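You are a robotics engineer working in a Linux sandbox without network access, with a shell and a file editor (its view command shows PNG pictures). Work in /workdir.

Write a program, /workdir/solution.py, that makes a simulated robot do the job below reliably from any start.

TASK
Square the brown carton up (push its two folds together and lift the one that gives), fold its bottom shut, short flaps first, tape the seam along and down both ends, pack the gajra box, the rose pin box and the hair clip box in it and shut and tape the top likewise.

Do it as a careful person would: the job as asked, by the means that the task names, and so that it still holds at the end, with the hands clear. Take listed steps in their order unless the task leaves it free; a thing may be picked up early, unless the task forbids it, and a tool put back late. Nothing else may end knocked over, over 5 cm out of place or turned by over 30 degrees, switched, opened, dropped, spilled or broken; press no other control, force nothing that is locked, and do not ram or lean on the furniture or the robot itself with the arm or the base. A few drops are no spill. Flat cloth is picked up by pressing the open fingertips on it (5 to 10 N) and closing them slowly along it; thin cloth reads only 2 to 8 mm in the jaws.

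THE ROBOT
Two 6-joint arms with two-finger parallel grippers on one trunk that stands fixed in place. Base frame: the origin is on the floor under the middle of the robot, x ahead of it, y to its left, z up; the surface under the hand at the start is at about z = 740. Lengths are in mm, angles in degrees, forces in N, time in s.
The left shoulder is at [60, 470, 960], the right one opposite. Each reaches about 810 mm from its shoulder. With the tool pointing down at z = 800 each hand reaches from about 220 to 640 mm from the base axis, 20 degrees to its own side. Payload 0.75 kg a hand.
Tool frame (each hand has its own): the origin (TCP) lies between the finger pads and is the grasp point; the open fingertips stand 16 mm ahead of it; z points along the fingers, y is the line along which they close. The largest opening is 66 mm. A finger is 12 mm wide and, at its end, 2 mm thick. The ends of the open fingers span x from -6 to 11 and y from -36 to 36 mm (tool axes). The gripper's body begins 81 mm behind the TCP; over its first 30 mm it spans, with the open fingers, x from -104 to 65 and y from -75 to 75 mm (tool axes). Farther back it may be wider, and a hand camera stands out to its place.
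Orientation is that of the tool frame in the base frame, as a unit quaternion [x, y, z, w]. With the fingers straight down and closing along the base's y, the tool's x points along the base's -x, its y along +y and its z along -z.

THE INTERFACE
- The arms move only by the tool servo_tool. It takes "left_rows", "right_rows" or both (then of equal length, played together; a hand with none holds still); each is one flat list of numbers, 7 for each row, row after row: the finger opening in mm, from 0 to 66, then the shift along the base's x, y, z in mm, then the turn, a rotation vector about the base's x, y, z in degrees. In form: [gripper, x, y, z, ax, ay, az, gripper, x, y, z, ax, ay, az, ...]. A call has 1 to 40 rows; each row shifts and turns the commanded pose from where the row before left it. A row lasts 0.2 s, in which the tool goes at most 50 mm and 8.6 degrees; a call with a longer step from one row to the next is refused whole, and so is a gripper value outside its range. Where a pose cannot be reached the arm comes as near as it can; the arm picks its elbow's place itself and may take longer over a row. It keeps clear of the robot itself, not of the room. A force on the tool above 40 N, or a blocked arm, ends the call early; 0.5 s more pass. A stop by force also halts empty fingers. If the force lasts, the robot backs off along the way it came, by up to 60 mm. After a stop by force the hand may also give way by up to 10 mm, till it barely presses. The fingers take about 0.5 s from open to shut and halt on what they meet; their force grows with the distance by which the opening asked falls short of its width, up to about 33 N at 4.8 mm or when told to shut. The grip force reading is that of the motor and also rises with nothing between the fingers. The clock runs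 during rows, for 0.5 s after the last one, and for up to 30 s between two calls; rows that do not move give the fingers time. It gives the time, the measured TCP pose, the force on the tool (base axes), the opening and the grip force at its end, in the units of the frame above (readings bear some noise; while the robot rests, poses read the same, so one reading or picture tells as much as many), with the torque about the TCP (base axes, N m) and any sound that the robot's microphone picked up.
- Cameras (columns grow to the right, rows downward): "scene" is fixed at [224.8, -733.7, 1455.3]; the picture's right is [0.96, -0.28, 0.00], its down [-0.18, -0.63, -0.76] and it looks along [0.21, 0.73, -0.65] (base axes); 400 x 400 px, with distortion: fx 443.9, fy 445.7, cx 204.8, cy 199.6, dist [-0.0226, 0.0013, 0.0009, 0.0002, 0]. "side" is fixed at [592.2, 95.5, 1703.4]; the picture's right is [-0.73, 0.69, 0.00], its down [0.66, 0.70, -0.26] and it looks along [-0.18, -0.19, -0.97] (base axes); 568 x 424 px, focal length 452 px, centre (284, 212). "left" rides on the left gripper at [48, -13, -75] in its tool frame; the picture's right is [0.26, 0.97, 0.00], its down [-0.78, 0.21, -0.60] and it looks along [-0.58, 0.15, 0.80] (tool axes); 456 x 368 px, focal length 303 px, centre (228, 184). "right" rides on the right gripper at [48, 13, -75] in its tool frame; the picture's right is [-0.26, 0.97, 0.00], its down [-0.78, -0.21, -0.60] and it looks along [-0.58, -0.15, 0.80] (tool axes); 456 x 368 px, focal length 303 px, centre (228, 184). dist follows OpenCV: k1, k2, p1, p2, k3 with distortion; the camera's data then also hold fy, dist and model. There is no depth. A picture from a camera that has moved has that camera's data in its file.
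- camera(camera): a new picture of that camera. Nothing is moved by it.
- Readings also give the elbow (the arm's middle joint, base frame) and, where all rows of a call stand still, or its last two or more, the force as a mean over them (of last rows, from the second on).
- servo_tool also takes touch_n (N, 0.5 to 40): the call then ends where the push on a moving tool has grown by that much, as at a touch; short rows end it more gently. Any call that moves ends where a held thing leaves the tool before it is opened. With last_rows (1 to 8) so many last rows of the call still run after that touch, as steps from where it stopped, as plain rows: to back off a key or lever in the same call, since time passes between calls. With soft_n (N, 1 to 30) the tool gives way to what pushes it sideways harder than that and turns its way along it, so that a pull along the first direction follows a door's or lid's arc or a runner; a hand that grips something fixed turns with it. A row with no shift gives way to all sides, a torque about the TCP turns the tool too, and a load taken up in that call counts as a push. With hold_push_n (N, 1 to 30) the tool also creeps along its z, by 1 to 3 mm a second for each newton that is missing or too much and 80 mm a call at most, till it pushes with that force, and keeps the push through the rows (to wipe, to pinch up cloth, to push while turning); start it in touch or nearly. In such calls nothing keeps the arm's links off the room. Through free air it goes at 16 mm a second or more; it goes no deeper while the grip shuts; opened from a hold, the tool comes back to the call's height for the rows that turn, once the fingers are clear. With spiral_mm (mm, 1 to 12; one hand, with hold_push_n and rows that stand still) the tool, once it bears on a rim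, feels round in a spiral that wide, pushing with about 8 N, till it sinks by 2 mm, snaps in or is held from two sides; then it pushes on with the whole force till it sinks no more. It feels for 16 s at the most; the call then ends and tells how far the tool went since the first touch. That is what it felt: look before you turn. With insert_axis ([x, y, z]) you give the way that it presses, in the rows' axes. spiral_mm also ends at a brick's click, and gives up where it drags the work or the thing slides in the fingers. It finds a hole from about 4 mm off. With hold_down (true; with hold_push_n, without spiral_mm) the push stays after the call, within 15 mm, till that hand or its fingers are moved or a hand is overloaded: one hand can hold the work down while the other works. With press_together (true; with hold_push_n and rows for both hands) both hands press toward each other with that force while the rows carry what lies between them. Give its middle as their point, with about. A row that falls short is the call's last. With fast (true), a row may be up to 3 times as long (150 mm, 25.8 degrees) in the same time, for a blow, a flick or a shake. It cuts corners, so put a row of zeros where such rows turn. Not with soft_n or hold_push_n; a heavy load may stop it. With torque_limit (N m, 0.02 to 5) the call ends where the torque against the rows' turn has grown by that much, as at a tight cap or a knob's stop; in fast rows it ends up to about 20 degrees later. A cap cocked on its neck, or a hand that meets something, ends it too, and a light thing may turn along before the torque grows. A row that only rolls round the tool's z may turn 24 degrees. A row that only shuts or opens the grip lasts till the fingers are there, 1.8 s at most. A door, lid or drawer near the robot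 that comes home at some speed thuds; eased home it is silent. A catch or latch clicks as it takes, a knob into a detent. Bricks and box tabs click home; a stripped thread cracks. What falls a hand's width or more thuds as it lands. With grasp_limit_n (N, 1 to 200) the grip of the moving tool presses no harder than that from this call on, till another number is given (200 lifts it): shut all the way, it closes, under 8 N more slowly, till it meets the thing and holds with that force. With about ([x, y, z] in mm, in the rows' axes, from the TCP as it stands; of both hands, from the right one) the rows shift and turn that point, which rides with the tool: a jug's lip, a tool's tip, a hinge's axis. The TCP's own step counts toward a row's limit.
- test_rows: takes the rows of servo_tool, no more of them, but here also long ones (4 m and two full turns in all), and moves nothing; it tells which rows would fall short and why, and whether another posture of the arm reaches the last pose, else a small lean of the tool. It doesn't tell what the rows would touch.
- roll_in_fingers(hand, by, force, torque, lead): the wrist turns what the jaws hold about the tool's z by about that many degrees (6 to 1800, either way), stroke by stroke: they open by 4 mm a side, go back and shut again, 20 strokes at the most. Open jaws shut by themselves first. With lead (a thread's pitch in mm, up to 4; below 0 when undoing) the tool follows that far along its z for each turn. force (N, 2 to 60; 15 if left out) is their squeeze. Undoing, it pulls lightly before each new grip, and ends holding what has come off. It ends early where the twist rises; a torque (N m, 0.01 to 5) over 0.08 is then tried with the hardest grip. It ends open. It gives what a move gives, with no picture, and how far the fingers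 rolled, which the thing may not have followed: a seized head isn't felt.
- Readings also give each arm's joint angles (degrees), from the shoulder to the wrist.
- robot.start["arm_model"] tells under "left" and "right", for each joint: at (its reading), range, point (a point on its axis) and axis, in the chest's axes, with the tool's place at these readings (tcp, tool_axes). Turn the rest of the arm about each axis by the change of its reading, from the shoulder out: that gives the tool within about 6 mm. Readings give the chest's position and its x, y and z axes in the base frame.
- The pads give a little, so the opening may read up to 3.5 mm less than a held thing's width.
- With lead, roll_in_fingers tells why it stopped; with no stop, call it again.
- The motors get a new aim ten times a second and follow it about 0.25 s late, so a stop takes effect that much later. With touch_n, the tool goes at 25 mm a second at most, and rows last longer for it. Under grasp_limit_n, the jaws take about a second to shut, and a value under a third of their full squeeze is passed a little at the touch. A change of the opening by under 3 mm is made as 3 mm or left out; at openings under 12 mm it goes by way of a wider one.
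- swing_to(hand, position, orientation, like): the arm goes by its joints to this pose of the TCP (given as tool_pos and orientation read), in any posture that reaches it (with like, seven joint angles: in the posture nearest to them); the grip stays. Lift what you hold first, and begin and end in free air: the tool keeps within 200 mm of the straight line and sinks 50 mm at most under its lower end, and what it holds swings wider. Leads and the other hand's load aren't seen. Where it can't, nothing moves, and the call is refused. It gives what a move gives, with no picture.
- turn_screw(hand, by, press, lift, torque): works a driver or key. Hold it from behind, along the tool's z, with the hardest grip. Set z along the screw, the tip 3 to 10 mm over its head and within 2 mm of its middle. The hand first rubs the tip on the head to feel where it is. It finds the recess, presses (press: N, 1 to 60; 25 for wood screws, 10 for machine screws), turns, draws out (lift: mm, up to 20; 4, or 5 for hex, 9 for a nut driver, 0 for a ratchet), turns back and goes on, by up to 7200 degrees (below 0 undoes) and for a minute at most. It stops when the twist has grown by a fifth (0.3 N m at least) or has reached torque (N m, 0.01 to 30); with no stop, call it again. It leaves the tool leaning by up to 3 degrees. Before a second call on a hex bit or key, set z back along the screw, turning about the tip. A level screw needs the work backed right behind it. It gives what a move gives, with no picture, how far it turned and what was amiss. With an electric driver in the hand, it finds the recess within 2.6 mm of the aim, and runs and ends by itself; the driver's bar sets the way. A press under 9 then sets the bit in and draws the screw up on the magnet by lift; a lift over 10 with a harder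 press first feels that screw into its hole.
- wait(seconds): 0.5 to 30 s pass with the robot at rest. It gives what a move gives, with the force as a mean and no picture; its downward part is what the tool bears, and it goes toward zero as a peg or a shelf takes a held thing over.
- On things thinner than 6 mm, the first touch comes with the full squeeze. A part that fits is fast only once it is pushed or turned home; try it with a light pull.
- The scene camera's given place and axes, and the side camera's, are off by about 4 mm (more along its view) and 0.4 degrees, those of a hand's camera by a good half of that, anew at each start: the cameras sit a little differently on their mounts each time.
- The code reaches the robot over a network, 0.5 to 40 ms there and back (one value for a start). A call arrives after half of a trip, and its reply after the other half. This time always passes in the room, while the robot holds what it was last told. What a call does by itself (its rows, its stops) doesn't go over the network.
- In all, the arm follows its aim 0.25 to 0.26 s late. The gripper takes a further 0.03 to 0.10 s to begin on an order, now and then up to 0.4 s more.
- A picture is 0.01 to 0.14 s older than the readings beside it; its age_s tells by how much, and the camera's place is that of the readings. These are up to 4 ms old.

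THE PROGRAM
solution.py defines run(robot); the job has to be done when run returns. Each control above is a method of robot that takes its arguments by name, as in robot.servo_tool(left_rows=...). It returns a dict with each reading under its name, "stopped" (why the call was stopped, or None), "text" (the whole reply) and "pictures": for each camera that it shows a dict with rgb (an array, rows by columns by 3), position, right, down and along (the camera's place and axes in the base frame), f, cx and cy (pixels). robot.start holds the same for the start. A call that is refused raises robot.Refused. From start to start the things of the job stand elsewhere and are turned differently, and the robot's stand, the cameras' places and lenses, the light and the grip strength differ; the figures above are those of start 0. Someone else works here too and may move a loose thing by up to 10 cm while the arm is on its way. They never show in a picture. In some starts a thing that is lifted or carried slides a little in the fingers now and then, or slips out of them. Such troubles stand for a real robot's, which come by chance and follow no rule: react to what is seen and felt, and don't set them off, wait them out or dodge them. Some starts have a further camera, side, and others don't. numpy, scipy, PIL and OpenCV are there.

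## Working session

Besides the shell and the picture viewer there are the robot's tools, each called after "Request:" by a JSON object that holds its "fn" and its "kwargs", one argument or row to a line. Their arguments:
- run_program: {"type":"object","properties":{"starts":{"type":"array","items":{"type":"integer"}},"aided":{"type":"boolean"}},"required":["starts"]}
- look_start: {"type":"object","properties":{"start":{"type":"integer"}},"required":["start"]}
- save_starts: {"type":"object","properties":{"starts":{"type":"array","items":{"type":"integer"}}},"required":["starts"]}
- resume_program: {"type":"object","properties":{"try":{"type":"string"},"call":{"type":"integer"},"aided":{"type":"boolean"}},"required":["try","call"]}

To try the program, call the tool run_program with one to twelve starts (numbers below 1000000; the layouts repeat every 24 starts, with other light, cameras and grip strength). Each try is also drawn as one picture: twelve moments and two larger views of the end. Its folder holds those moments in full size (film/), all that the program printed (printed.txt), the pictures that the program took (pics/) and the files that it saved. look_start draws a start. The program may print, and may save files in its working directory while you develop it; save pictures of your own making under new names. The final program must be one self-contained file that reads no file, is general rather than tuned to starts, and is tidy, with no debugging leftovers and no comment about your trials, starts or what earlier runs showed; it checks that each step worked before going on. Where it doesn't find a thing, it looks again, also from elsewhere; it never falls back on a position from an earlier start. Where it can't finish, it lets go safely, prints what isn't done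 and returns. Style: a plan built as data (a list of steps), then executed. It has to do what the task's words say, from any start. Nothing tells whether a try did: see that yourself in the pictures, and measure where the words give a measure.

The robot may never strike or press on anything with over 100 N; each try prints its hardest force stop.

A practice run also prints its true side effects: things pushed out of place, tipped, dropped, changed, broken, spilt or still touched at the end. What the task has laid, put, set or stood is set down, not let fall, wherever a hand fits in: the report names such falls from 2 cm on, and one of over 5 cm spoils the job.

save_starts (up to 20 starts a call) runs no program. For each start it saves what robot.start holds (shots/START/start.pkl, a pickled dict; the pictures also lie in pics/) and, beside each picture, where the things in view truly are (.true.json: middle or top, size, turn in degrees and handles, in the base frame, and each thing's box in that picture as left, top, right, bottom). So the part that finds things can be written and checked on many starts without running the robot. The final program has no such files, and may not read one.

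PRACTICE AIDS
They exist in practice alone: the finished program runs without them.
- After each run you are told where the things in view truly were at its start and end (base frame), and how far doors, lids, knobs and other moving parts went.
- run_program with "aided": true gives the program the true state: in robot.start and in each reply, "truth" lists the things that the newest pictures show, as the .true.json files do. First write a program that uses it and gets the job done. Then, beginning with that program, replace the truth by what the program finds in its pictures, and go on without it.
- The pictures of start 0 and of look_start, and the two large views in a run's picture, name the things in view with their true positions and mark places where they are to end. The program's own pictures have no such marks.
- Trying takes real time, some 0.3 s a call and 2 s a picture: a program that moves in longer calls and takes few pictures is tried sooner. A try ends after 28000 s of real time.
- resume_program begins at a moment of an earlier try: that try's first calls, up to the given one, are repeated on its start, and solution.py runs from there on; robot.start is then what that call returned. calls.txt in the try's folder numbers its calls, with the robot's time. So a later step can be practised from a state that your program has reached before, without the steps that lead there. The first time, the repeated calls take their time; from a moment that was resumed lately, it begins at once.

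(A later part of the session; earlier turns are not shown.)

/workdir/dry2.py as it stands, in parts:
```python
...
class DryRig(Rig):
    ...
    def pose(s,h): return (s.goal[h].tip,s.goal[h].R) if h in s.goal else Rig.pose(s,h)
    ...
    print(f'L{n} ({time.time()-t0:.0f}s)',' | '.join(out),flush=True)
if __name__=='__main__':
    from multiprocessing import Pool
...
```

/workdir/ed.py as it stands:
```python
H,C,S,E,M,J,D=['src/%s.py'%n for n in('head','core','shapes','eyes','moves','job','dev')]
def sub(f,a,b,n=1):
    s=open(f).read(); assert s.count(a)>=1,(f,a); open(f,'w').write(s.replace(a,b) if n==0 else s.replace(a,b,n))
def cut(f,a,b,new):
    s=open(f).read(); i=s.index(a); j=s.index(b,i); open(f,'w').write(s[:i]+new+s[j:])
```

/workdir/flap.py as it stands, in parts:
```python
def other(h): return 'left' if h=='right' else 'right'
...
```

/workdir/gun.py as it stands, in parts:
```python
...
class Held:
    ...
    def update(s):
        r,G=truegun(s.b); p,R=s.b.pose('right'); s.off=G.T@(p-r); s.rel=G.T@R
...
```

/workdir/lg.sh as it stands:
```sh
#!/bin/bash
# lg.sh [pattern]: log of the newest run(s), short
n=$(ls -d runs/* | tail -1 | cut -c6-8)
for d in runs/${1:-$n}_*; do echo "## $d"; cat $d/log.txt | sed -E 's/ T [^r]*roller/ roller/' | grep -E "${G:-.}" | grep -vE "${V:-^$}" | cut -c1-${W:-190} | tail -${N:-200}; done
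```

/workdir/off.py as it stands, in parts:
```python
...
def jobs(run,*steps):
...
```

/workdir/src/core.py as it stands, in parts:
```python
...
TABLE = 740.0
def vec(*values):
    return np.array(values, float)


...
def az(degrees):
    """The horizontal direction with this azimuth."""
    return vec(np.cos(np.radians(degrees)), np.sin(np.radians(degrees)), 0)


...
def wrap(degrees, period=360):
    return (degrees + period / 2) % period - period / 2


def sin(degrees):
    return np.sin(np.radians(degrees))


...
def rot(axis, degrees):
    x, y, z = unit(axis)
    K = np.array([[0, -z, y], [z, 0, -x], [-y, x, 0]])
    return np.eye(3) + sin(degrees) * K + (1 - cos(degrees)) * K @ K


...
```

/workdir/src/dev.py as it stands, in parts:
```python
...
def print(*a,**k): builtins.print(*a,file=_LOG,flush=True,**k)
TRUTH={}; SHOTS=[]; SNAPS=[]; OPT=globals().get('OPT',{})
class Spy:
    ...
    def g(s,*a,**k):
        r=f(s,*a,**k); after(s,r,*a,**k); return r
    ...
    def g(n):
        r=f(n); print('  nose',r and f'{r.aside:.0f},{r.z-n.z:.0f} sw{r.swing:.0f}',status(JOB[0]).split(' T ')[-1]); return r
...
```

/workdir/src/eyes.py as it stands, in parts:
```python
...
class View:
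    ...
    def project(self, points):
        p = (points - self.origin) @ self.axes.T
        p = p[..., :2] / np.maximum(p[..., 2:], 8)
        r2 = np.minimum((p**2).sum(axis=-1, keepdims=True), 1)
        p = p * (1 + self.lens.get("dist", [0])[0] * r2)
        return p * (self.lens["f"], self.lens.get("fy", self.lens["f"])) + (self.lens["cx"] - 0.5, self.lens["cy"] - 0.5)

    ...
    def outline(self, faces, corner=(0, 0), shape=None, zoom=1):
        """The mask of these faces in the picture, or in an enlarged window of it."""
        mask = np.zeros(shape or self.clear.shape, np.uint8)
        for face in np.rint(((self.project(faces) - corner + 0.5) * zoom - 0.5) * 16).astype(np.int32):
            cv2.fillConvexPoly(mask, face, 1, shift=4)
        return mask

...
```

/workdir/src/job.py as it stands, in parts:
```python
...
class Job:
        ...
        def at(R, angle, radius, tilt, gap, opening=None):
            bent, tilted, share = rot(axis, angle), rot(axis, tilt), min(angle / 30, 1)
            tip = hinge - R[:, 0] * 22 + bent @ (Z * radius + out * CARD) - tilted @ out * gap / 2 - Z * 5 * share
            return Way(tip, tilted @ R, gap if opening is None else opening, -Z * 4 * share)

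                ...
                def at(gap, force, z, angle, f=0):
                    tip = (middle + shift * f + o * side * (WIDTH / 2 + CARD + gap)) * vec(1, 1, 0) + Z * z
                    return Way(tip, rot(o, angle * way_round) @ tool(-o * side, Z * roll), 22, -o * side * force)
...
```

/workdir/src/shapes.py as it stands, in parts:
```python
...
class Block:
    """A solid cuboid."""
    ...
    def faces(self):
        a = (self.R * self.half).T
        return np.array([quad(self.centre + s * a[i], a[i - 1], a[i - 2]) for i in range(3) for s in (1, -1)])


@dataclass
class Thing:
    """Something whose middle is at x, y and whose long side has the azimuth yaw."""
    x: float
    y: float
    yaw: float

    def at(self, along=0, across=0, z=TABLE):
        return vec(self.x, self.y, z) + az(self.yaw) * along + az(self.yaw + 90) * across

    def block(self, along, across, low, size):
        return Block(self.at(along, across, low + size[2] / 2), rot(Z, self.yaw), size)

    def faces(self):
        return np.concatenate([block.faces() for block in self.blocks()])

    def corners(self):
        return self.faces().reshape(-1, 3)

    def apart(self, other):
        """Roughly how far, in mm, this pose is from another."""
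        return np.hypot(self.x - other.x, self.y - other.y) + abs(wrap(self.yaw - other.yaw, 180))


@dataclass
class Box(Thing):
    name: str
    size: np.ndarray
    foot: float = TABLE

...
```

Request:
{"fn": "run_program", "kwargs": {
  "starts": [21,22,23,1,10,17],
  "aided": true
}}

```text
start 21: the program ran to its end; ended at 569 s after 241 calls; force stops 1, the hardest at 40 N; side effects: none; picture: runs/108_start21/film.png
truly, at the start (base frame, mm): brown carton middle [434.0, -39.0, 742.0], turned -90.0 degrees; gajra box middle [314.0, 191.0, 758.0], turned 104.0 degrees; brown carton inside top [394.0, -38.0, 813.0], turned -90.0 degrees; rose pin box middle [456.0, 182.0, 755.0], turned -82.0 degrees; hair clip box middle [554.0, 157.0, 757.0], turned -74.0 degrees; brown carton back bottom flap middle [352.0, -178.0, 751.0], turned to 0.0 degrees (shut 90.0, open 0.0); brown carton front bottom flap middle [353.0, -38.0, 742.0], turned to 0.0 degrees (shut 90.0, open 0.0); brown carton left bottom flap middle [357.0, -8.0, 748.0], turned to 0.0 degrees (shut 90.0, open 0.0); brown carton right bottom flap middle [355.0, -208.0, 744.0], turned to -0.0 degrees (shut 90.0, open 0.0); brown carton back wall middle [433.0, -178.0, 751.0], turned to 178.0 degrees (shut 90.0, open 0.0); brown carton left wall middle [434.0, -8.0, 748.0], turned to 2.0 degrees (shut 90.0, open 0.0); brown carton right wall middle [433.0, -209.0, 744.0], turned to 2.0 degrees (shut 90.0, open 0.0); brown carton left top flap middle [511.0, -9.0, 748.0], turned to 0.0 degrees (shut 90.0, open 0.0); brown carton front top flap middle [515.0, -39.0, 742.0], turned to 0.0 degrees (shut 90.0, open 0.0); brown carton back top flap middle [514.0, -179.0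, 751.0], turned to 0.0 degrees (shut 90.0, open 0.0); brown carton right top flap middle [510.0, -209.0, 744.0], turned to -0.0 degrees (shut 90.0, open 0.0)
truly, at the end (base frame, mm): brown carton middle [342.0, -94.0, 856.0], turned -18.0 degrees; gajra box middle [328.0, 241.0, 758.0], turned -180.0 degrees; brown carton inside top [364.0, -26.0, 896.0], turned -18.0 degrees; rose pin box middle [462.0, 241.0, 755.0], turned 179.0 degrees; hair clip box middle [554.0, 157.0, 757.0], turned -74.0 degrees; red tape gun middle [454.0, -281.0, 789.0], turned -142.0 degrees; brown carton front bottom flap middle [342.0, -94.0, 938.0], turned to -0.2 degrees (shut 90.0, open 0.0); brown carton back bottom flap middle [391.0, 42.0, 938.0], turned to 0.0 degrees (shut 90.0, open 0.0); brown carton right bottom flap middle [463.0, -58.0, 934.0], turned to -0.0 degrees (shut 90.0, open 0.0); brown carton left bottom flap middle [270.0, 6.0, 934.0], turned to 0.3 degrees (shut 90.0, open 0.0); brown carton back wall middle [391.0, 42.0, 856.0], turned to 91.7 degrees (shut 90.0, open 0.0); brown carton front top flap middle [342.0, -93.0, 775.0], turned to 0.5 degrees (shut 90.0, open 0.0); silk kerchief middle [463.0, -641.0, 765.0], its own corners [[355.0, -660.0, 804.0], [375.0, -545.0, 740.0], [603.0, -679.0, 741.0], [513.0, -765.0, 776.0]], 27% lying open; brown carton right wall middle [463.0, -58.0, 856.0], turned to 88.3 degrees (shut 90.0, open 0.0); brown carton left wall middle [270.0, 6.0, 856.0], turned to 88.3 degrees (shut 90.0, open 0.0)
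truly, parts that move: brown carton back bottom flap turns from 90 (shut) to 0 (open) degrees: 0 at the start, -0.7 to 0 on the way, 0 at the end; brown carton front bottom flap turns from 90 (shut) to 0 (open) degrees: 0 at the start, -0.2 to 0.1 on the way, -0.2 at the end; brown carton left bottom flap turns from 90 (shut) to 0 (open) degrees: 0 at the start, 0 to 0.3 on the way, 0.3 at the end; brown carton right bottom flap turns from 90 (shut) to 0 (open) degrees: -0 at the start, -0 to -0 on the way, -0 at the end; brown carton back wall turns from 90 (shut) to 0 (open) degrees: 178 at the start, 45 to 178 on the way, 91.7 at the end; brown carton left wall turns from 90 (shut) to 0 (open) degrees: 2 at the start, 2 to 135 on the way, 88.3 at the end; brown carton right wall turns from 90 (shut) to 0 (open) degrees: 2 at the start, 2 to 135 on the way, 88.3 at the end; brown carton left top flap turns from 90 (shut) to 0 (open) degrees: 0 at the start, 0 to 0 on the way, 0 at the end

start 22: the program ran to its end; ended at 593 s after 237 calls; force stops 0; side effects: none; picture: runs/108_start22/film.png
truly, at the start (base frame, mm): brown carton middle [465.0, -119.0, 742.0], turned -105.0 degrees; gajra box middle [305.0, 95.0, 758.0], turned -77.0 degrees; brown carton inside top [427.0, -109.0, 813.0], turned -105.0 degrees; rose pin box middle [610.0, 108.0, 755.0], turned -94.0 degrees; hair clip box middle [431.0, 88.0, 757.0], turned 60.0 degrees; brown carton left bottom flap middle [398.0, -70.0, 748.0], turned to 0.0 degrees (shut 90.0, open 0.0); brown carton back bottom flap middle [350.0, -233.0, 751.0], turned to 0.0 degrees (shut 90.0, open 0.0); brown carton right bottom flap middle [346.0, -263.0, 744.0], turned to -0.0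 degrees (shut 90.0, open 0.0); brown carton front bottom flap middle [387.0, -98.0, 742.0], turned to 0.0 degrees (shut 90.0, open 0.0); brown carton left wall middle [473.0, -90.0, 748.0], turned to 2.0 degrees (shut 90.0, open 0.0); brown carton back wall middle [429.0, -254.0, 751.0], turned to 178.0 degrees (shut 90.0, open 0.0); brown carton right wall middle [421.0, -284.0, 744.0], turned to 2.0 degrees (shut 90.0, open 0.0); brown carton left top flap middle [548.0, -110.0, 748.0], turned to 0.0 degrees (shut 90.0, open 0.0); brown carton back top flap middle [508.0, -275.0, 751.0], turned to 0.0 degrees (shut 90.0, open 0.0); brown carton right top flap middle [496.0, -303.0, 744.0], turned to -0.0 degrees (shut 90.0, open 0.0); brown carton front top flap middle [544.0, -140.0, 742.0], turned to 0.0 degrees (shut 90.0, open 0.0)
truly, at the end (base frame, mm): brown carton middle [322.0, -91.0, 856.0], turned -18.0 degrees; gajra box middle [280.0, 191.0, 758.0], turned 1.0 degrees; brown carton inside top [344.0, -23.0, 896.0], turned -18.0 degrees; rose pin box middle [610.0, 108.0, 755.0], turned -94.0 degrees; hair clip box middle [411.0, 192.0, 757.0], turned 0.0 degrees; silk kerchief middle [413.0, -691.0, 765.0], its own corners [[305.0, -710.0, 804.0], [325.0, -595.0, 740.0], [553.0, -729.0, 741.0], [463.0, -815.0, 776.0]], 27% lying open; brown carton back bottom flap middle [370.0, 45.0, 938.0], turned to -1.2 degrees (shut 90.0, open 0.0); red tape gun middle [412.0, -491.0, 769.0], turned 9.0 degrees; brown carton left bottom flap middle [249.0, 7.0, 934.0], turned to 0.4 degrees (shut 90.0, open 0.0); brown carton back wall middle [370.0, 44.0, 856.0], turned to 91.9 degrees (shut 90.0, open 0.0); brown carton left wall middle [249.0, 8.0, 856.0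], turned to 88.1 degrees (shut 90.0, open 0.0)
truly, parts that move: brown carton left bottom flap turns from 90 (shut) to 0 (open) degrees: 0 at the start, 0 to 0.4 on the way, 0.4 at the end; brown carton back bottom flap turns from 90 (shut) to 0 (open) degrees: 0 at the start, -1.2 to 0 on the way, -1.2 at the end; brown carton right bottom flap turns from 90 (shut) to 0 (open) degrees: -0 at the start, -0 to -0 on the way, -0 at the end; brown carton front bottom flap turns from 90 (shut) to 0 (open) degrees: 0 at the start, -0.2 to 0 on the way, -0.1 at the end; brown carton left wall turns from 90 (shut) to 0 (open) degrees: 2 at the start, 2 to 135 on the way, 88.1 at the end; brown carton back wall turns from 90 (shut) to 0 (open) degrees: 178 at the start, 45 to 178 on the way, 91.9 at the end; brown carton right wall turns from 90 (shut) to 0 (open) degrees: 2 at the start, 2 to 135 on the way, 88.1 at the end; brown carton left top flap turns from 90 (shut) to 0 (open) degrees: 0 at the start, 0 to 0 on the way, 0 at the end

start 23: the program ran to its end; ended at 632 s after 235 calls; force stops 2, the hardest at 42 N; side effects: none; picture: runs/108_start23/film.png
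truly, at the start (base frame, mm): brown carton middle [468.0, -66.0, 742.0], turned -102.0 degrees; gajra box middle [343.0, 144.0, 758.0], turned 130.0 degrees; brown carton inside top [430.0, -57.0, 813.0], turned -102.0 degrees; rose pin box middle [463.0, 199.0, 755.0], turned -84.0 degrees; hair clip box middle [646.0, 166.0, 757.0], turned 138.0 degrees; brown carton back bottom flap middle [359.0, -185.0, 751.0], turned to 0.0 degrees (shut 90.0, open 0.0); brown carton back wall middle [439.0, -203.0, 751.0], turned to 178.0 degrees (shut 90.0, open 0.0); brown carton right bottom flap middle [357.0, -216.0, 744.0], turned to -0.0 degrees (shut 90.0, open 0.0); brown carton right wall middle [432.0, -232.0, 744.0], turned to 2.0 degrees (shut 90.0, open 0.0); brown carton front bottom flap middle [389.0, -49.0, 742.0], turned to 0.0 degrees (shut 90.0, open 0.0); brown carton left bottom flap middle [399.0, -20.0, 748.0], turned to 0.0 degrees (shut 90.0, open 0.0); brown carton left wall middle [475.0, -36.0, 748.0], turned to 2.0 degrees (shut 90.0, open 0.0); brown carton back top flap middle [518.0, -220.0, 751.0], turned to 0.0 degrees (shut 90.0, open 0.0); brown carton right top flap middle [508.0, -248.0, 744.0], turned to -0.0 degrees (shut 90.0, open 0.0); brown carton front top flap middle [548.0, -83.0, 742.0], turned to 0.0 degrees (shut 90.0, open 0.0); brown carton left top flap middle [550.0, -53.0, 748.0], turned to 0.0 degrees (shut 90.0, open 0.0)
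truly, at the end (base frame, mm): brown carton middle [347.0, -93.0, 856.0], turned -19.0 degrees; gajra box middle [335.0, 241.0, 758.0], turned -179.0 degrees; brown carton inside top [370.0, -25.0, 896.0], turned -19.0 degrees; rose pin box middle [463.0, 199.0, 755.0], turned -84.0 degrees; hair clip box middle [646.0, 166.0, 757.0], turned 138.0 degrees; red tape gun middle [380.0, -474.0, 789.0], turned 151.0 degrees; silk kerchief middle [463.0, -641.0, 765.0], its own corners [[355.0, -660.0, 803.0], [375.0, -545.0, 740.0], [605.0, -679.0, 747.0], [513.0, -765.0, 776.0]], 27% lying open; brown carton back bottom flap middle [397.0, 42.0, 938.0], turned to 0.0 degrees (shut 90.0, open 0.0); brown carton left bottom flap middle [276.0, 7.0, 934.0], turned to 0.9 degrees (shut 90.0, open 0.0); brown carton back wall middle [397.0, 42.0, 856.0], turned to 91.9 degrees (shut 90.0, open 0.0); brown carton left wall middle [275.0, 8.0, 856.0], turned to 88.1 degrees (shut 90.0, open 0.0)
truly, parts that move: brown carton back bottom flap turns from 90 (shut) to 0 (open) degrees: 0 at the start, -1.3 to 0 on the way, 0 at the end; brown carton back wall turns from 90 (shut) to 0 (open) degrees: 178 at the start, 45 to 178 on the way, 91.9 at the end; brown carton right bottom flap turns from 90 (shut) to 0 (open) degrees: -0 at the start, -0 to -0 on the way, -0 at the end; brown carton right wall turns from 90 (shut) to 0 (open) degrees: 2 at the start, 2 to 135 on the way, 88.1 at the end; brown carton front bottom flap turns from 90 (shut) to 0 (open) degrees: 0 at the start, 0 to 0.3 on the way, -0 at the end; brown carton left bottom flap turns from 90 (shut) to 0 (open) degrees: 0 at the start, 0 to 0.9 on the way, 0.9 at the end; brown carton left wall turns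 from 90 (shut) to 0 (open) degrees: 2 at the start, 2 to 135 on the way, 88.1 at the end; brown carton back top flap turns from 90 (shut) to 0 (open) degrees: 0 at the start, -0.6 to 0.3 on the way, 0.3 at the end

start 1: the program ran to its end; ended at 516 s after 202 calls; force stops 0; side effects: none; picture: runs/108_start1/film.png
truly, at the start (base frame, mm): brown carton middle [399.0, -132.0, 742.0], turned -96.0 degrees; gajra box middle [331.0, 94.0, 758.0], turned -87.0 degrees; brown carton inside top [360.0, -128.0, 813.0], turned -96.0 degrees; rose pin box middle [476.0, 47.0, 755.0], turned -46.0 degrees; hair clip box middle [611.0, 98.0, 757.0], turned 100.0 degrees; brown carton back wall middle [385.0, -271.0, 751.0], turned to 178.0 degrees (shut 90.0, open 0.0); brown carton back bottom flap middle [304.0, -263.0, 751.0], turned to 0.0 degrees (shut 90.0, open 0.0); brown carton right bottom flap middle [305.0, -293.0, 744.0], turned to -0.0 degrees (shut 90.0, open 0.0); brown carton front bottom flap middle [318.0, -124.0, 742.0], turned to 0.0 degrees (shut 90.0, open 0.0); brown carton left wall middle [402.0, -102.0, 748.0], turned to 2.0 degrees (shut 90.0, open 0.0); brown carton left bottom flap middle [325.0, -94.0, 748.0], turned to 0.0 degrees (shut 90.0, open 0.0); brown carton back top flap middle [466.0, -279.0, 751.0], turned to 0.0 degrees (shut 90.0, open 0.0); brown carton front top flap middle [480.0, -140.0, 742.0], turned to 0.0 degrees (shut 90.0, open 0.0); brown carton left top flap middle [479.0, -110.0, 748.0], turned to 0.0 degrees (shut 90.0, open 0.0); red tape gun middle [471.0, -481.0, 769.0], turned 2.0 degrees; carton leaflet middle [741.0, -231.0, 873.0], turned -89.0 degrees
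truly, at the end (base frame, mm): brown carton middle [340.0, -94.0, 856.0], turned -18.0 degrees; gajra box middle [328.0, 143.0, 758.0], turned 179.0 degrees; brown carton inside top [362.0, -26.0, 896.0], turned -18.0 degrees; rose pin box middle [474.0, 144.0, 755.0], turned 1.0 degrees; hair clip box middle [611.0, 98.0, 757.0], turned 100.0 degrees; red tape gun middle [390.0, -615.0, 767.0], turned 122.0 degrees; brown carton back bottom flap middle [387.0, 41.0, 938.0], turned to 0.1 degrees (shut 90.0, open 0.0); brown carton left bottom flap middle [267.0, 4.0, 934.0], turned to 0.4 degrees (shut 90.0, open 0.0); brown carton back wall middle [387.0, 41.0, 856.0], turned to 91.5 degrees (shut 90.0, open 0.0); silk kerchief middle [463.0, -768.0, 760.0], its own corners [[352.0, -801.0, 814.0], [366.0, -690.0, 742.0], [612.0, -756.0, 751.0], [537.0, -886.0, 780.0]], 29% lying open; brown carton left wall middle [266.0, 4.0, 856.0], turned to 88.5 degrees (shut 90.0, open 0.0)
truly, parts that move: brown carton back wall turns from 90 (shut) to 0 (open) degrees: 178 at the start, 45 to 178 on the way, 91.5 at the end; brown carton back bottom flap turns from 90 (shut) to 0 (open) degrees: 0 at the start, -1.9 to 0.4 on the way, 0.1 at the end; brown carton right bottom flap turns from 90 (shut) to 0 (open) degrees: -0 at the start, -0 to -0 on the way, -0 at the end; brown carton front bottom flap turns from 90 (shut) to 0 (open) degrees: 0 at the start, 0 to 0.2 on the way, 0.1 at the end; brown carton left wall turns from 90 (shut) to 0 (open) degrees: 2 at the start, 2 to 135 on the way, 88.5 at the end; brown carton left bottom flap turns from 90 (shut) to 0 (open) degrees: 0 at the start, 0 to 0.4 on the way, 0.4 at the end; brown carton back top flap turns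 from 90 (shut) to 0 (open) degrees: 0 at the start, -0.5 to 1.1 on the way, 1.1 at the end; brown carton front top flap turns from 90 (shut) to 0 (open) degrees: 0 at the start, -0.3 to 1.6 on the way, 0.5 at the end

start 10: the program ran to its end; ended at 653 s after 253 calls; force stops 0; side effects: none; picture: runs/108_start10/film.png
truly, at the start (base frame, mm): brown carton middle [443.0, -66.0, 742.0], turned -90.0 degrees; gajra box middle [342.0, 102.0, 758.0], turned -2.0 degrees; brown carton inside top [403.0, -66.0, 813.0], turned -90.0 degrees; rose pin box middle [405.0, 202.0, 755.0], turned 43.0 degrees; hair clip box middle [633.0, 141.0, 757.0], turned 63.0 degrees; brown carton left bottom flap middle [366.0, -36.0, 748.0], turned to 0.0 degrees (shut 90.0, open 0.0); brown carton front bottom flap middle [362.0, -66.0, 742.0], turned to 0.0 degrees (shut 90.0, open 0.0); brown carton back bottom flap middle [362.0, -206.0, 751.0], turned to 0.0 degrees (shut 90.0, open 0.0); brown carton left wall middle [443.0, -36.0, 748.0], turned to 2.0 degrees (shut 90.0, open 0.0); brown carton back wall middle [443.0, -206.0, 751.0], turned to 178.0 degrees (shut 90.0, open 0.0); brown carton right bottom flap middle [366.0, -236.0, 744.0], turned to -0.0 degrees (shut 90.0, open 0.0); brown carton right wall middle [443.0, -236.0, 744.0], turned to 2.0 degrees (shut 90.0, open 0.0); brown carton left top flap middle [520.0, -36.0, 748.0], turned to 0.0 degrees (shut 90.0, open 0.0); brown carton front top flap middle [524.0, -66.0, 742.0], turned to 0.0 degrees (shut 90.0, open 0.0); brown carton back top flap middle [524.0, -206.0, 751.0], turned to 0.0 degrees (shut 90.0, open 0.0); brown carton right top flap middle [520.0, -236.0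, 744.0], turned to -0.0 degrees (shut 90.0, open 0.0)
truly, at the end (base frame, mm): brown carton middle [342.0, -92.0, 856.0], turned -18.0 degrees; gajra box middle [297.0, 201.0, 758.0], turned -90.0 degrees; brown carton inside top [364.0, -24.0, 896.0], turned -18.0 degrees; rose pin box middle [399.0, 241.0, 755.0], turned -179.0 degrees; hair clip box middle [570.0, 176.0, 757.0], turned 63.0 degrees; brown carton back bottom flap middle [391.0, 43.0, 938.0], turned to -0.3 degrees (shut 90.0, open 0.0); silk kerchief middle [468.0, -662.0, 763.0], its own corners [[383.0, -714.0, 806.0], [351.0, -606.0, 744.0], [607.0, -677.0, 742.0], [520.0, -774.0, 777.0]], 27% lying open; brown carton left bottom flap middle [270.0, 7.0, 934.0], turned to 0.4 degrees (shut 90.0, open 0.0); brown carton back wall middle [390.0, 43.0, 856.0], turned to 91.9 degrees (shut 90.0, open 0.0); red tape gun middle [460.0, -429.0, 769.0], turned 14.0 degrees; brown carton left wall middle [269.0, 7.0, 856.0], turned to 88.1 degrees (shut 90.0, open 0.0)
truly, parts that move: brown carton left bottom flap turns from 90 (shut) to 0 (open) degrees: 0 at the start, 0 to 0.4 on the way, 0.4 at the end; brown carton front bottom flap turns from 90 (shut) to 0 (open) degrees: 0 at the start, -0.2 to 0.5 on the way, -0.2 at the end; brown carton back bottom flap turns from 90 (shut) to 0 (open) degrees: 0 at the start, -0.4 to 0 on the way, -0.3 at the end; brown carton left wall turns from 90 (shut) to 0 (open) degrees: 2 at the start, 2 to 135 on the way, 88.1 at the end; brown carton back wall turns from 90 (shut) to 0 (open) degrees: 178 at the start, 45 to 178 on the way, 91.9 at the end; brown carton right bottom flap turns from 90 (shut) to 0 (open) degrees: -0 at the start, -0 to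 -0 on the way, -0 at the end; brown carton right wall turns from 90 (shut) to 0 (open) degrees: 2 at the start, 2 to 135 on the way, 88.1 at the end; brown carton left top flap turns from 90 (shut) to 0 (open) degrees: 0 at the start, 0 to 0 on the way, 0 at the end

start 17: the program ran to its end; ended at 565 s after 231 calls; force stops 0; side effects: none; picture: runs/108_start17/film.png
truly, at the start (base frame, mm): brown carton middle [424.0, -127.0, 742.0], turned -61.0 degrees; gajra box middle [380.0, 127.0, 758.0], turned 101.0 degrees; brown carton inside top [389.0, -146.0, 813.0], turned -61.0 degrees; rose pin box middle [528.0, 96.0, 755.0], turned -76.0 degrees; hair clip box middle [674.0, 127.0, 757.0], turned -154.0 degrees; brown carton left bottom flap middle [341.0, -138.0, 748.0], turned to 0.0 degrees (shut 90.0, open 0.0); brown carton front bottom flap middle [353.0, -166.0, 742.0], turned to 0.0 degrees (shut 90.0, open 0.0); brown carton left wall middle [409.0, -100.0, 748.0], turned to 2.0 degrees (shut 90.0, open 0.0); brown carton left top flap middle [477.0, -63.0, 748.0], turned to 0.0 degrees (shut 90.0, open 0.0); brown carton back bottom flap middle [421.0, -288.0, 751.0], turned to 0.0 degrees (shut 90.0, open 0.0); brown carton front top flap middle [495.0, -87.0, 742.0], turned to 0.0 degrees (shut 90.0, open 0.0); brown carton back wall middle [492.0, -249.0, 751.0], turned to 178.0 degrees (shut 90.0, open 0.0); brown carton back top flap middle [563.0, -209.0, 751.0], turned to 0.0 degrees (shut 90.0, open 0.0)
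truly, at the end (base frame, mm): brown carton middle [380.0, -91.0, 856.0], turned -24.0 degrees; gajra box middle [379.0, 190.0, 758.0], turned 0.0 degrees; brown carton inside top [410.0, -26.0, 896.0], turned -24.0 degrees; rose pin box middle [528.0, 96.0, 755.0], turned -76.0 degrees; hair clip box middle [610.0, 161.0, 757.0], turned -154.0 degrees; brown carton left bottom flap middle [319.0, 15.0, 934.0], turned to 0.0 degrees (shut 90.0, open 0.0); brown carton back bottom flap middle [444.0, 38.0, 938.0], turned to -0.1 degrees (shut 90.0, open 0.0); silk kerchief middle [513.0, -691.0, 765.0], its own corners [[405.0, -710.0, 804.0], [425.0, -595.0, 740.0], [653.0, -729.0, 741.0], [563.0, -815.0, 776.0]], 27% lying open; brown carton left wall middle [319.0, 15.0, 856.0], turned to 87.8 degrees (shut 90.0, open 0.0); brown carton back wall middle [444.0, 38.0, 856.0], turned to 92.2 degrees (shut 90.0, open 0.0)
truly, parts that move: brown carton left bottom flap turns from 90 (shut) to 0 (open) degrees: 0 at the start, 0 to 0 on the way, 0 at the end; brown carton front bottom flap turns from 90 (shut) to 0 (open) degrees: 0 at the start, -0.2 to 0.2 on the way, -0.2 at the end; brown carton left wall turns from 90 (shut) to 0 (open) degrees: 2 at the start, 2 to 135 on the way, 87.8 at the end; brown carton left top flap turns from 90 (shut) to 0 (open) degrees: 0 at the start, 0 to 0 on the way, 0 at the end; brown carton back bottom flap turns from 90 (shut) to 0 (open) degrees: 0 at the start, -2 to 0 on the way, -0.1 at the end; brown carton front top flap turns from 90 (shut) to 0 (open) degrees: 0 at the start, 0 to 2.5 on the way, 0.6 at the end; brown carton back wall turns from 90 (shut) to 0 (open) degrees: 178 at the start, 45 to 178 on the way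, 92.2 at the end; brown carton back top flap turns from 90 (shut) to 0 (open) degrees: 0 at the start, 0 to 0.7 on the way, 0.7 at the end
```

```bash
cd /workdir; V='^== [0-7]|moved\?' W=150 ./lg.sh
```

```text
## runs/108_start1
  gun red t 468,-476,4 err -3,5,2
  box rose  471,50,130 err -5,3,-4
  table 250,178 leaflet 646,-228 carton 386,-199,-96 sh2 T 392,-202,-96 sh2 [0. 0. 0. 0. 0. 0.] [0. 0. 0. 0. 0. 0.]
  table 256,176 leaflet 649,-233 carton 392,-202,-96 sh2 T 392,-202,-96 sh2 [-0.2  0.4 -0.4 -0.8  1.6  0.4] [ 0.7  0.1  0.1 -1.2 -1.3 -5.2]
== 8 drops  [317|116] T 367,-162,149 sh89 f0,0,-0,0
  trouble it found no way there; nothing moved
  trouble it found no way there; nothing moved
   STOPPED stopped in row 25 (right hand): the held thing left the tool; the commanded pose is now the measured one
The right hand did not get clear: stopped in row 25 (right hand): the held thing left the tool.
  trouble the tape gun is not to be seen
  trouble the tape gun is not to be seen
  trouble the tape gun is not to be seen
  trouble the tape gun is not to be seen
== END [516|202] roller[-75. -492. -125.] lean-93 sw42 tw8 rel[161. -59. 7.] in[-27. -50. -261.]
real 793s
## runs/108_start10
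  gun red t 472,-434,3 err 10,3,1
  box gajra 349,104,-1 err 7,2,1
  box hair  642,146,64 err 10,5,0
  box rose  412,206,223 err 8,4,0
  table 262,278 leaflet 660,-130 carton 452,-134,-89 sh2 T 443,-136,-90 sh2 [0. 0. 0. 0. 0. 0.] [0. 0. 0. 0. 0. 0.]
  gun red t 468,-437,4 err 6,-0,2
  table 258,274 leaflet 654,-130 carton 446,-136,-90 sh2 T 443,-136,-90 sh2 [ 1.1  0.3 -0.1 -3.5 -0.3  1.1] [ 0.8  0.5 -0.3 -3.3  0.2  0.9]
== 8 drops  [350|123] T 369,-163,148 sh88 f0,0,-0,-0
  trouble it found no way there; nothing moved
  trouble it found no way there; nothing moved
   HEARD thud
drop 0 [189] T [ -3.  37. 769.] yaw51 tilt0 n0
drop 2 [204] T [ 48. -85. 767.] yaw-157 tilt176 n0
  fetched [219] T [ -4.  39. 769.] yaw19 tilt0 n0
drop 1 [232] T [ 25. 159. 769.] yaw-172 tilt0 n3
  trouble it found no way there; nothing moved
== END [653|253] T 366,-24,161 sh88 f0,-0,-0,-0
real 1001s
## runs/108_start17
  gun red t 490,-487,10 err 7,-1,2
  table 304,220 leaflet 680,-216 carton 460,-190,-60 sh2 T 458,-188,-61 sh2 [0. 0. 0. 0. 0. 0.] [0. 0. 0. 0. 0. 0.]
  table 306,223 leaflet 680,-221 carton 458,-186,-60 sh2 T 458,-188,-61 sh2 [ 0.8  0.2 -0.4 -2.1  0.5  3.2] [-0.2 -0.2  0.4  1.  -1.1  2.3]
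== 8 drops  [322|117] T 404,-164,149 sh88 f0,0,-0,-0
drop 2 [145] T [ 53. 230. 769.] yaw174 tilt0 n3
  trouble it found no way there; nothing moved
  trouble it found no way there; nothing moved
   STOPPED stopped in row 30 (right hand): the held thing left the tool; the commanded pose is now the measured one
  trouble stopped in row 30 (right hand): the held thing left the tool
drop 1 [214] T [ 53. 172. 769.] yaw-176 tilt0 n3
drop 0 [229] T [ 70. 224. 769.] yaw-151 tilt0 n3
== END [564|231] T 412,-26,154 sh88 f0,-0,-0,-0
real 848s
## runs/108_start21
  table 256,274 leaflet 622,-60 carton 432,-110,-90 sh2 T 434,-108,-91 sh2 [0. 0. 0. 0. 0. 0.] [0. 0. 0. 0. 0. 0.]
  table 258,276 leaflet 624,-60 carton 434,-106,-90 sh2 T 434,-108,-91 sh2 [ 0.7  0.1 -0.1 -3.   1.   0.9] [ 1.1 -0.3  0.4 -2.1 -1.6  0.5]
== 8 drops  [310|122] T 363,-164,149 sh89 f0,0,-0,0
  trouble it found no way there; nothing moved
  trouble it found no way there; nothing moved
  gun red t 619,-133,58 err 139,131,18
drop 1 [186] T [-37. 170. 789.] yaw-140 tilt90 n0
  gun red t 617,-133,59 err 137,131,19
  gun red t 601,-142,59 err 137,131,19
   STOPPED stopped in row 10 (right hand): the force on the tool passed its limit at 40 N (the readings are from after th
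  trouble stopped in row 10 (right hand): the force on the tool passed its limit at 40 N (the readings are from after the stop)
  gun red t 596,-140,60 err 135,133,18
  trouble something has been moved
   margin right [ 558. -168.  893.] [ 31.  58.  40.  -0.  82. 152.] -> [ 31.  57.  25.  -0.  97. 152.] -2
   margin right [ 558. -168.  923.] [ 31.  57.  25.  -0.  97. 152.] -> [ 31.  58.  18.  -0. 104. 152.] -6
  gun red t 596,-140,60 err 135,133,18
  trouble the fingers did not get the gun's handle
  gun red t 592,-152,59 err 138,129,21
  trouble something has been moved
   margin right [ 554. -180.  923.] [ 30.  52.  36.  -0.  92. 151.] -> [ 30.  54.  27.  -0.  99. 151.] -2
== END [570|241] roller[-91. -327. -169.] lean-88 sw-58 tw58 rel[-86. -14. -14.] in[52. 306. 33.]
real 822s
## runs/108_start22
  box hair  434,89,64 err 3,1,4
  table 210,227 leaflet 612,-175 carton 449,-186,-105 sh2 T 447,-186,-105 sh2 [0. 0. 0. 0. 0. 0.] [0. 0. 0. 0. 0. 0.]
  table 212,221 leaflet 614,-180 carton 451,-188,-106 sh2 T 447,-186,-105 sh2 [-0.4 -0.   0.4  0.7 -1.7  1.1] [-0.6  0.1 -0.3  0.7  0.1  2.9]
== 8 drops  [326|117] T 360,-165,149 sh88 f0,0,-0,-1
  trouble it found no way there; nothing moved
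drop 0 [165] T [ 46.  83. 769.] yaw93 tilt0 n0
drop 1 [180] T [ -2. 180. 769.] yaw-162 tilt0 n0
drop 2 [195] T [ 35. 191. 769.] yaw157 tilt0 n3
  trouble it found no way there; nothing moved
  trouble it found no way there; nothing moved
== END [593|237] T 346,-24,161 sh88 f0,-0,-0,-1
real 876s
## runs/108_start23
  gun red t 451,-455,0 err 4,-6,1
  table 262,268 leaflet 658,-155 carton 456,-140,-102 sh2 T 454,-134,-102 sh2 [0. 0. 0. 0. 0. 0.] [0. 0. 0. 0. 0. 0.]
  table 264,271 leaflet 659,-158 carton 456,-138,-102 sh2 T 454,-134,-102 sh2 [-1.1  0.  -0.3  2.   0.3 -2.4] [ 0.4 -0.3  0.2 -0.4 -1.7  1.6]
  box hair  651,166,140 err 5,0,2
== 8 drops  [301|109] T 359,-159,150 sh88 f1,0,-0,0
  trouble it found no way there; nothing moved
   STOPPED stopped in row 9 (right hand): the held thing left the tool; the commanded pose is now the measured one
  trouble stopped in row 9 (right hand): the held thing left the tool
  gun red t 439,-476,-14 err 6,-1,-1
  gun red t 669,-148,60 err 135,135,17
drop 1 [176] T [ 83. 169. 789.] yaw-137 tilt90 n3
  gun red t 671,-149,58 err 137,134,16
   STOPPED stopped in row 1 (right hand): the force on the tool passed its limit at 42 N (the readings are from after the
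  gun red t 405,-533,330 err 2,-49,-14
   STOPPED stopped in row 6 (right hand): the force on the tool passed its limit at 40 N (the readings are from after the
  trouble stopped in row 6 (right hand): the force on the tool passed its limit at 40 N (the readings are from after the stop)
  gun red t 548,-579,336 err 168,-105,6
  trouble the fingers did not get the gun's handle
  trouble the tape gun is not to be seen
  trouble the tape gun is not to be seen
== END [632|235] roller[-22. -393. -168.] lean-89 sw9 tw-9 rel[-86. -9. -9.] in[-100. 319. -184.]
real 933s
```

```bash
cd /workdir && sed -n 274,318p src/eyes.py; cat > t23.py <<'EOF'
exec(open('off.py').read())
# collect (views, truth) of the lying gun with both hands at rest
out=[]
for tag,job,feed in jobs(sys.argv[1],8):
    last=None
    while feed.i<len(feed.SH)-1:
        a,b=feed.SH[feed.i:feed.i+2]
        if (a[1],b[1])!=('side','scene'): feed.i+=1; continue
        views=job.eyes.views(); g=TRUTH.get('red tape gun')
        if not g or feed.n-g['n']>1 or np.linalg.norm(job.rig.pose('right')[0]-job.rests['right'].tip)>30: continue
        key=vec(*g['centre'],g['yaw'])
        if last is not None and np.abs(key-last).max()>25: out.append((f'{tag}@{feed.n}',[v.__dict__ for v in views],dict(g))); print(out[-1][0],key,g['tilt'])
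        last=key
pickle.dump(out,open(f'v/drops{sys.argv[1]}.pkl','wb'))
EOF
python3 t23.py 108
```

```text
            return np.array([2 * z / (1 + soft**0.5), soft**-0.5, np.where(soft > 1, -0.5 * soft**-1.5, 0)])

        x = np.zeros(len(spread))
        for reach in (45, 20, 10, 5):
            rims = [(view, i, *rim) for i, (thing, _) in enumerate(arrange(x)[2]) for view in views
                    if (rim := view.rim(thing, reach))]
            x = least_squares(misses, x, args=(rims,), loss=loss, f_scale=reach / 4, x_scale=spread, max_nfev=8).x
        zeros, self.mount, _ = arrange(x)
        for hand in HANDS:
            self.rig.set_zero(hand, zeros[hand])

    def learn_background(self, views, carton):
        """Notes what else has the carton's colour."""
        for view in views:
            brown = np.uint8(view.evidence("carton") > 0)
            brown[cv2.dilate(view.outline(carton.faces()), np.ones((9, 9))) > 0] = 0
            self.doubt[view.camera] = {"carton": cv2.dilate(brown, np.ones((3, 3))) > 0}

    def close_look(self, hand, thing):
        """Where a thing is as the hand's own camera sees it; None if it is no longer there."""
        seen = self.refine([self.view(hand)], thing)
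        return seen if seen and seen.apart(thing) < 25 else None

    def sight_along(self, carton):
        """Finds the dark line of the seam in the camera of the left hand, which holds the carton's near end.
        Returns a function that finds the gun's nose in that camera, measured from the seam."""
        empty = self.view("left")
        dark = np.clip(cv2.morphologyEx(empty.log.mean(axis=2), cv2.MORPH_BLACKHAT, np.ones((11, 11))), 0.04, 0.3)
        asides = np.array(list(product(np.arange(-20, 20.1, 0.5), repeat=2)))
        ends = vec(carton.at(95, 0, carton.top()), carton.at(-70, 0, carton.top())) + asides[..., None] * az(carton.yaw + 90)
        score = empty.sample(dark, np.linspace(ends[:, 0], ends[:, 1], 60, axis=1)).mean(axis=1)
        far = asides[np.argmax(score - np.abs(asides).sum(axis=1) / 400), 1]
        doubt = cv2.dilate(np.uint8(empty.evidence("tape") > 0), np.ones((5, 5))) > 0

        def find(nose):
            view = self.view("left")
            change = view.log - empty.log
            sheen = (np.abs(change - np.median(change, axis=(0, 1))).max(axis=2) > 0.3) & (view.evidence("tape") < 0)
            view.origin, view.doubt = view.origin - az(carton.yaw + 90) * far, {"tape": doubt | sheen}
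            match = Match([view], nose, 130)
            found = max((match.climb(replace(nose, aside=aside, swing=aside / 3.3), 8, keys=("aside", "z", "swing"))
                         for aside in range(-75, 76, 25)), key=match.score)
            share, area = match.share(found)
            return found if share > 0.7 and area > 500 else None
        return find
108_1/8@169 [ 419. -577.  769.   59.] 0
108_1/8@180 [ 390. -615.  767.  122.] 176
108_10/8@189 [ 463. -402.  769.   51.] 0
108_10/8@204 [ 514. -524.  767. -157.] 176
108_10/8@219 [ 462. -400.  769.   19.] 0
108_21/8@186 [ 480. -264.  789. -140.] 90
108_22/8@165 [ 460. -409.  769.   93.] 0
108_22/8@180 [ 412. -312.  769. -162.] 0
108_22/8@219 [ 410. -492.  769.   10.] 0
108_23/8@191 [ 403. -484.  789.  -16.] 90
108_23/8@209 [ 380. -474.  789.  151.] 90
```

```bash
cd /workdir && cat > e47.py <<'EOF'
from ed import *
cut(S,'@dataclass\nclass Gun(Thing):','@dataclass\nclass Nose','''@dataclass
class Gun(Thing):
    """The tape gun, its nose toward yaw. Roll is 0 where it lies hub up, 90 on its edge and 180 hub down."""
    roll: float = 0

    def axes(self):
        return rot(Z, self.yaw) @ rot(Y, -6 * sin(self.roll)) @ rot(X, self.roll)

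    def point(self, *local):
        return self.at(z=TABLE + 29 + 20 * sin(self.roll)) + vec(*local) @ self.axes().T

    def apart(self, other):
        return np.hypot(self.x - other.x, self.y - other.y) + abs(wrap(self.yaw - other.yaw)) + abs(self.roll - other.roll)

    def blocks(self):
        parts = (((-89, -18, -5), (128, 22, 30)), ((35, 8.5, 0), (104, 104, 58)), ((115, -35, 0), (76, 56, 56)))
        return [Block(self.point(*centre), self.axes(), size) for centre, size in parts]

    def patches(self, eye):
        side = np.sign((eye - self.point(0, 0, 0)) @ self.axes()[:, 2])
        ring, axle = np.array([az(a) for a in range(0, 390, 30)]), vec(35, 8.5, 2)
        disc = np.array([[ring[0], *ring[i:i + 3]] for i in range(0, 12, 2)])
        band = np.array([[a + Z, b + Z, b - Z, a - Z] for a, b in zip(ring, ring[1:])])
        hub, roll = axle + disc * 38 + Z * 25 * side, axle + np.r_[band, disc + Z * side] * (54, 54, 24)
        plate = [(None, self.point([(-45, -48, -27), (-45, 12, -27), (150, 12, -27), (150, -62, -27)]))]
        return plate * int(side < 0) + [("red", np.r_[self.blocks()[0].faces(), self.point(*hub)]), ("tape", self.point(*roll))]


''')
EOF
python3 e47.py; cat > t24.py <<'EOF'
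exec(open('off.py').read())
def load(f):
    for tag,vs,g in pickle.load(open(f,'rb')):
        views=[]
        for d in vs: v=object.__new__(View); v.__dict__.update(d); views.append(v)
        yield tag,views,Gun(*g['centre'][:2],g['yaw'],round(g['tilt']/90)*90),g
if __name__=='__main__':
  ims=[]
  for tag,views,g,T in load('v/drops108.pkl'):
    if not g.roll: continue
    print(tag,(vec(*T['handles'][0])-g.point(0,0,0))@g.axes())
    for v in views:
        im=cv2.resize(v.lens['rgb'][...,::-1].copy(),None,fx=3,fy=3,interpolation=cv2.INTER_CUBIC)
        for c,f in g.patches(v.origin):
            m=v.outline(f,shape=im.shape[:2],zoom=3); cv2.drawContours(im,cv2.findContours(m,cv2.RETR_LIST,cv2.CHAIN_APPROX_NONE)[0],-1,{'red':(0,255,0),'tape':(255,255,0),None:(255,0,0)}[c],1)
        c=(v.project(g.at(z=770))*3).astype(int); im=cv2.copyMakeBorder(im,900,900,900,900,0); im=im[c[1]+700:c[1]+1100,c[0]+700:c[0]+1100]
        if im.shape[:2]==(400,400) and (im.sum(2)>0).mean()>.5: ims.append(im)
  ims+=[ims[0]*0]*(-len(ims)%4); cv2.imwrite('v/a.png',np.vstack([np.hstack(ims[i:i+4]) for i in range(0,len(ims),4)]))
EOF
python3 t24.py
```

```text
108_1/8@180 [-94. -17.   7.]
108_10/8@204 [-93. -18.   8.]
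108_21/8@186 [-94.  -7.  -1.]
108_23/8@191 [-95.  -7.  -1.]
108_23/8@209 [-95.  -7.  -0.]
```

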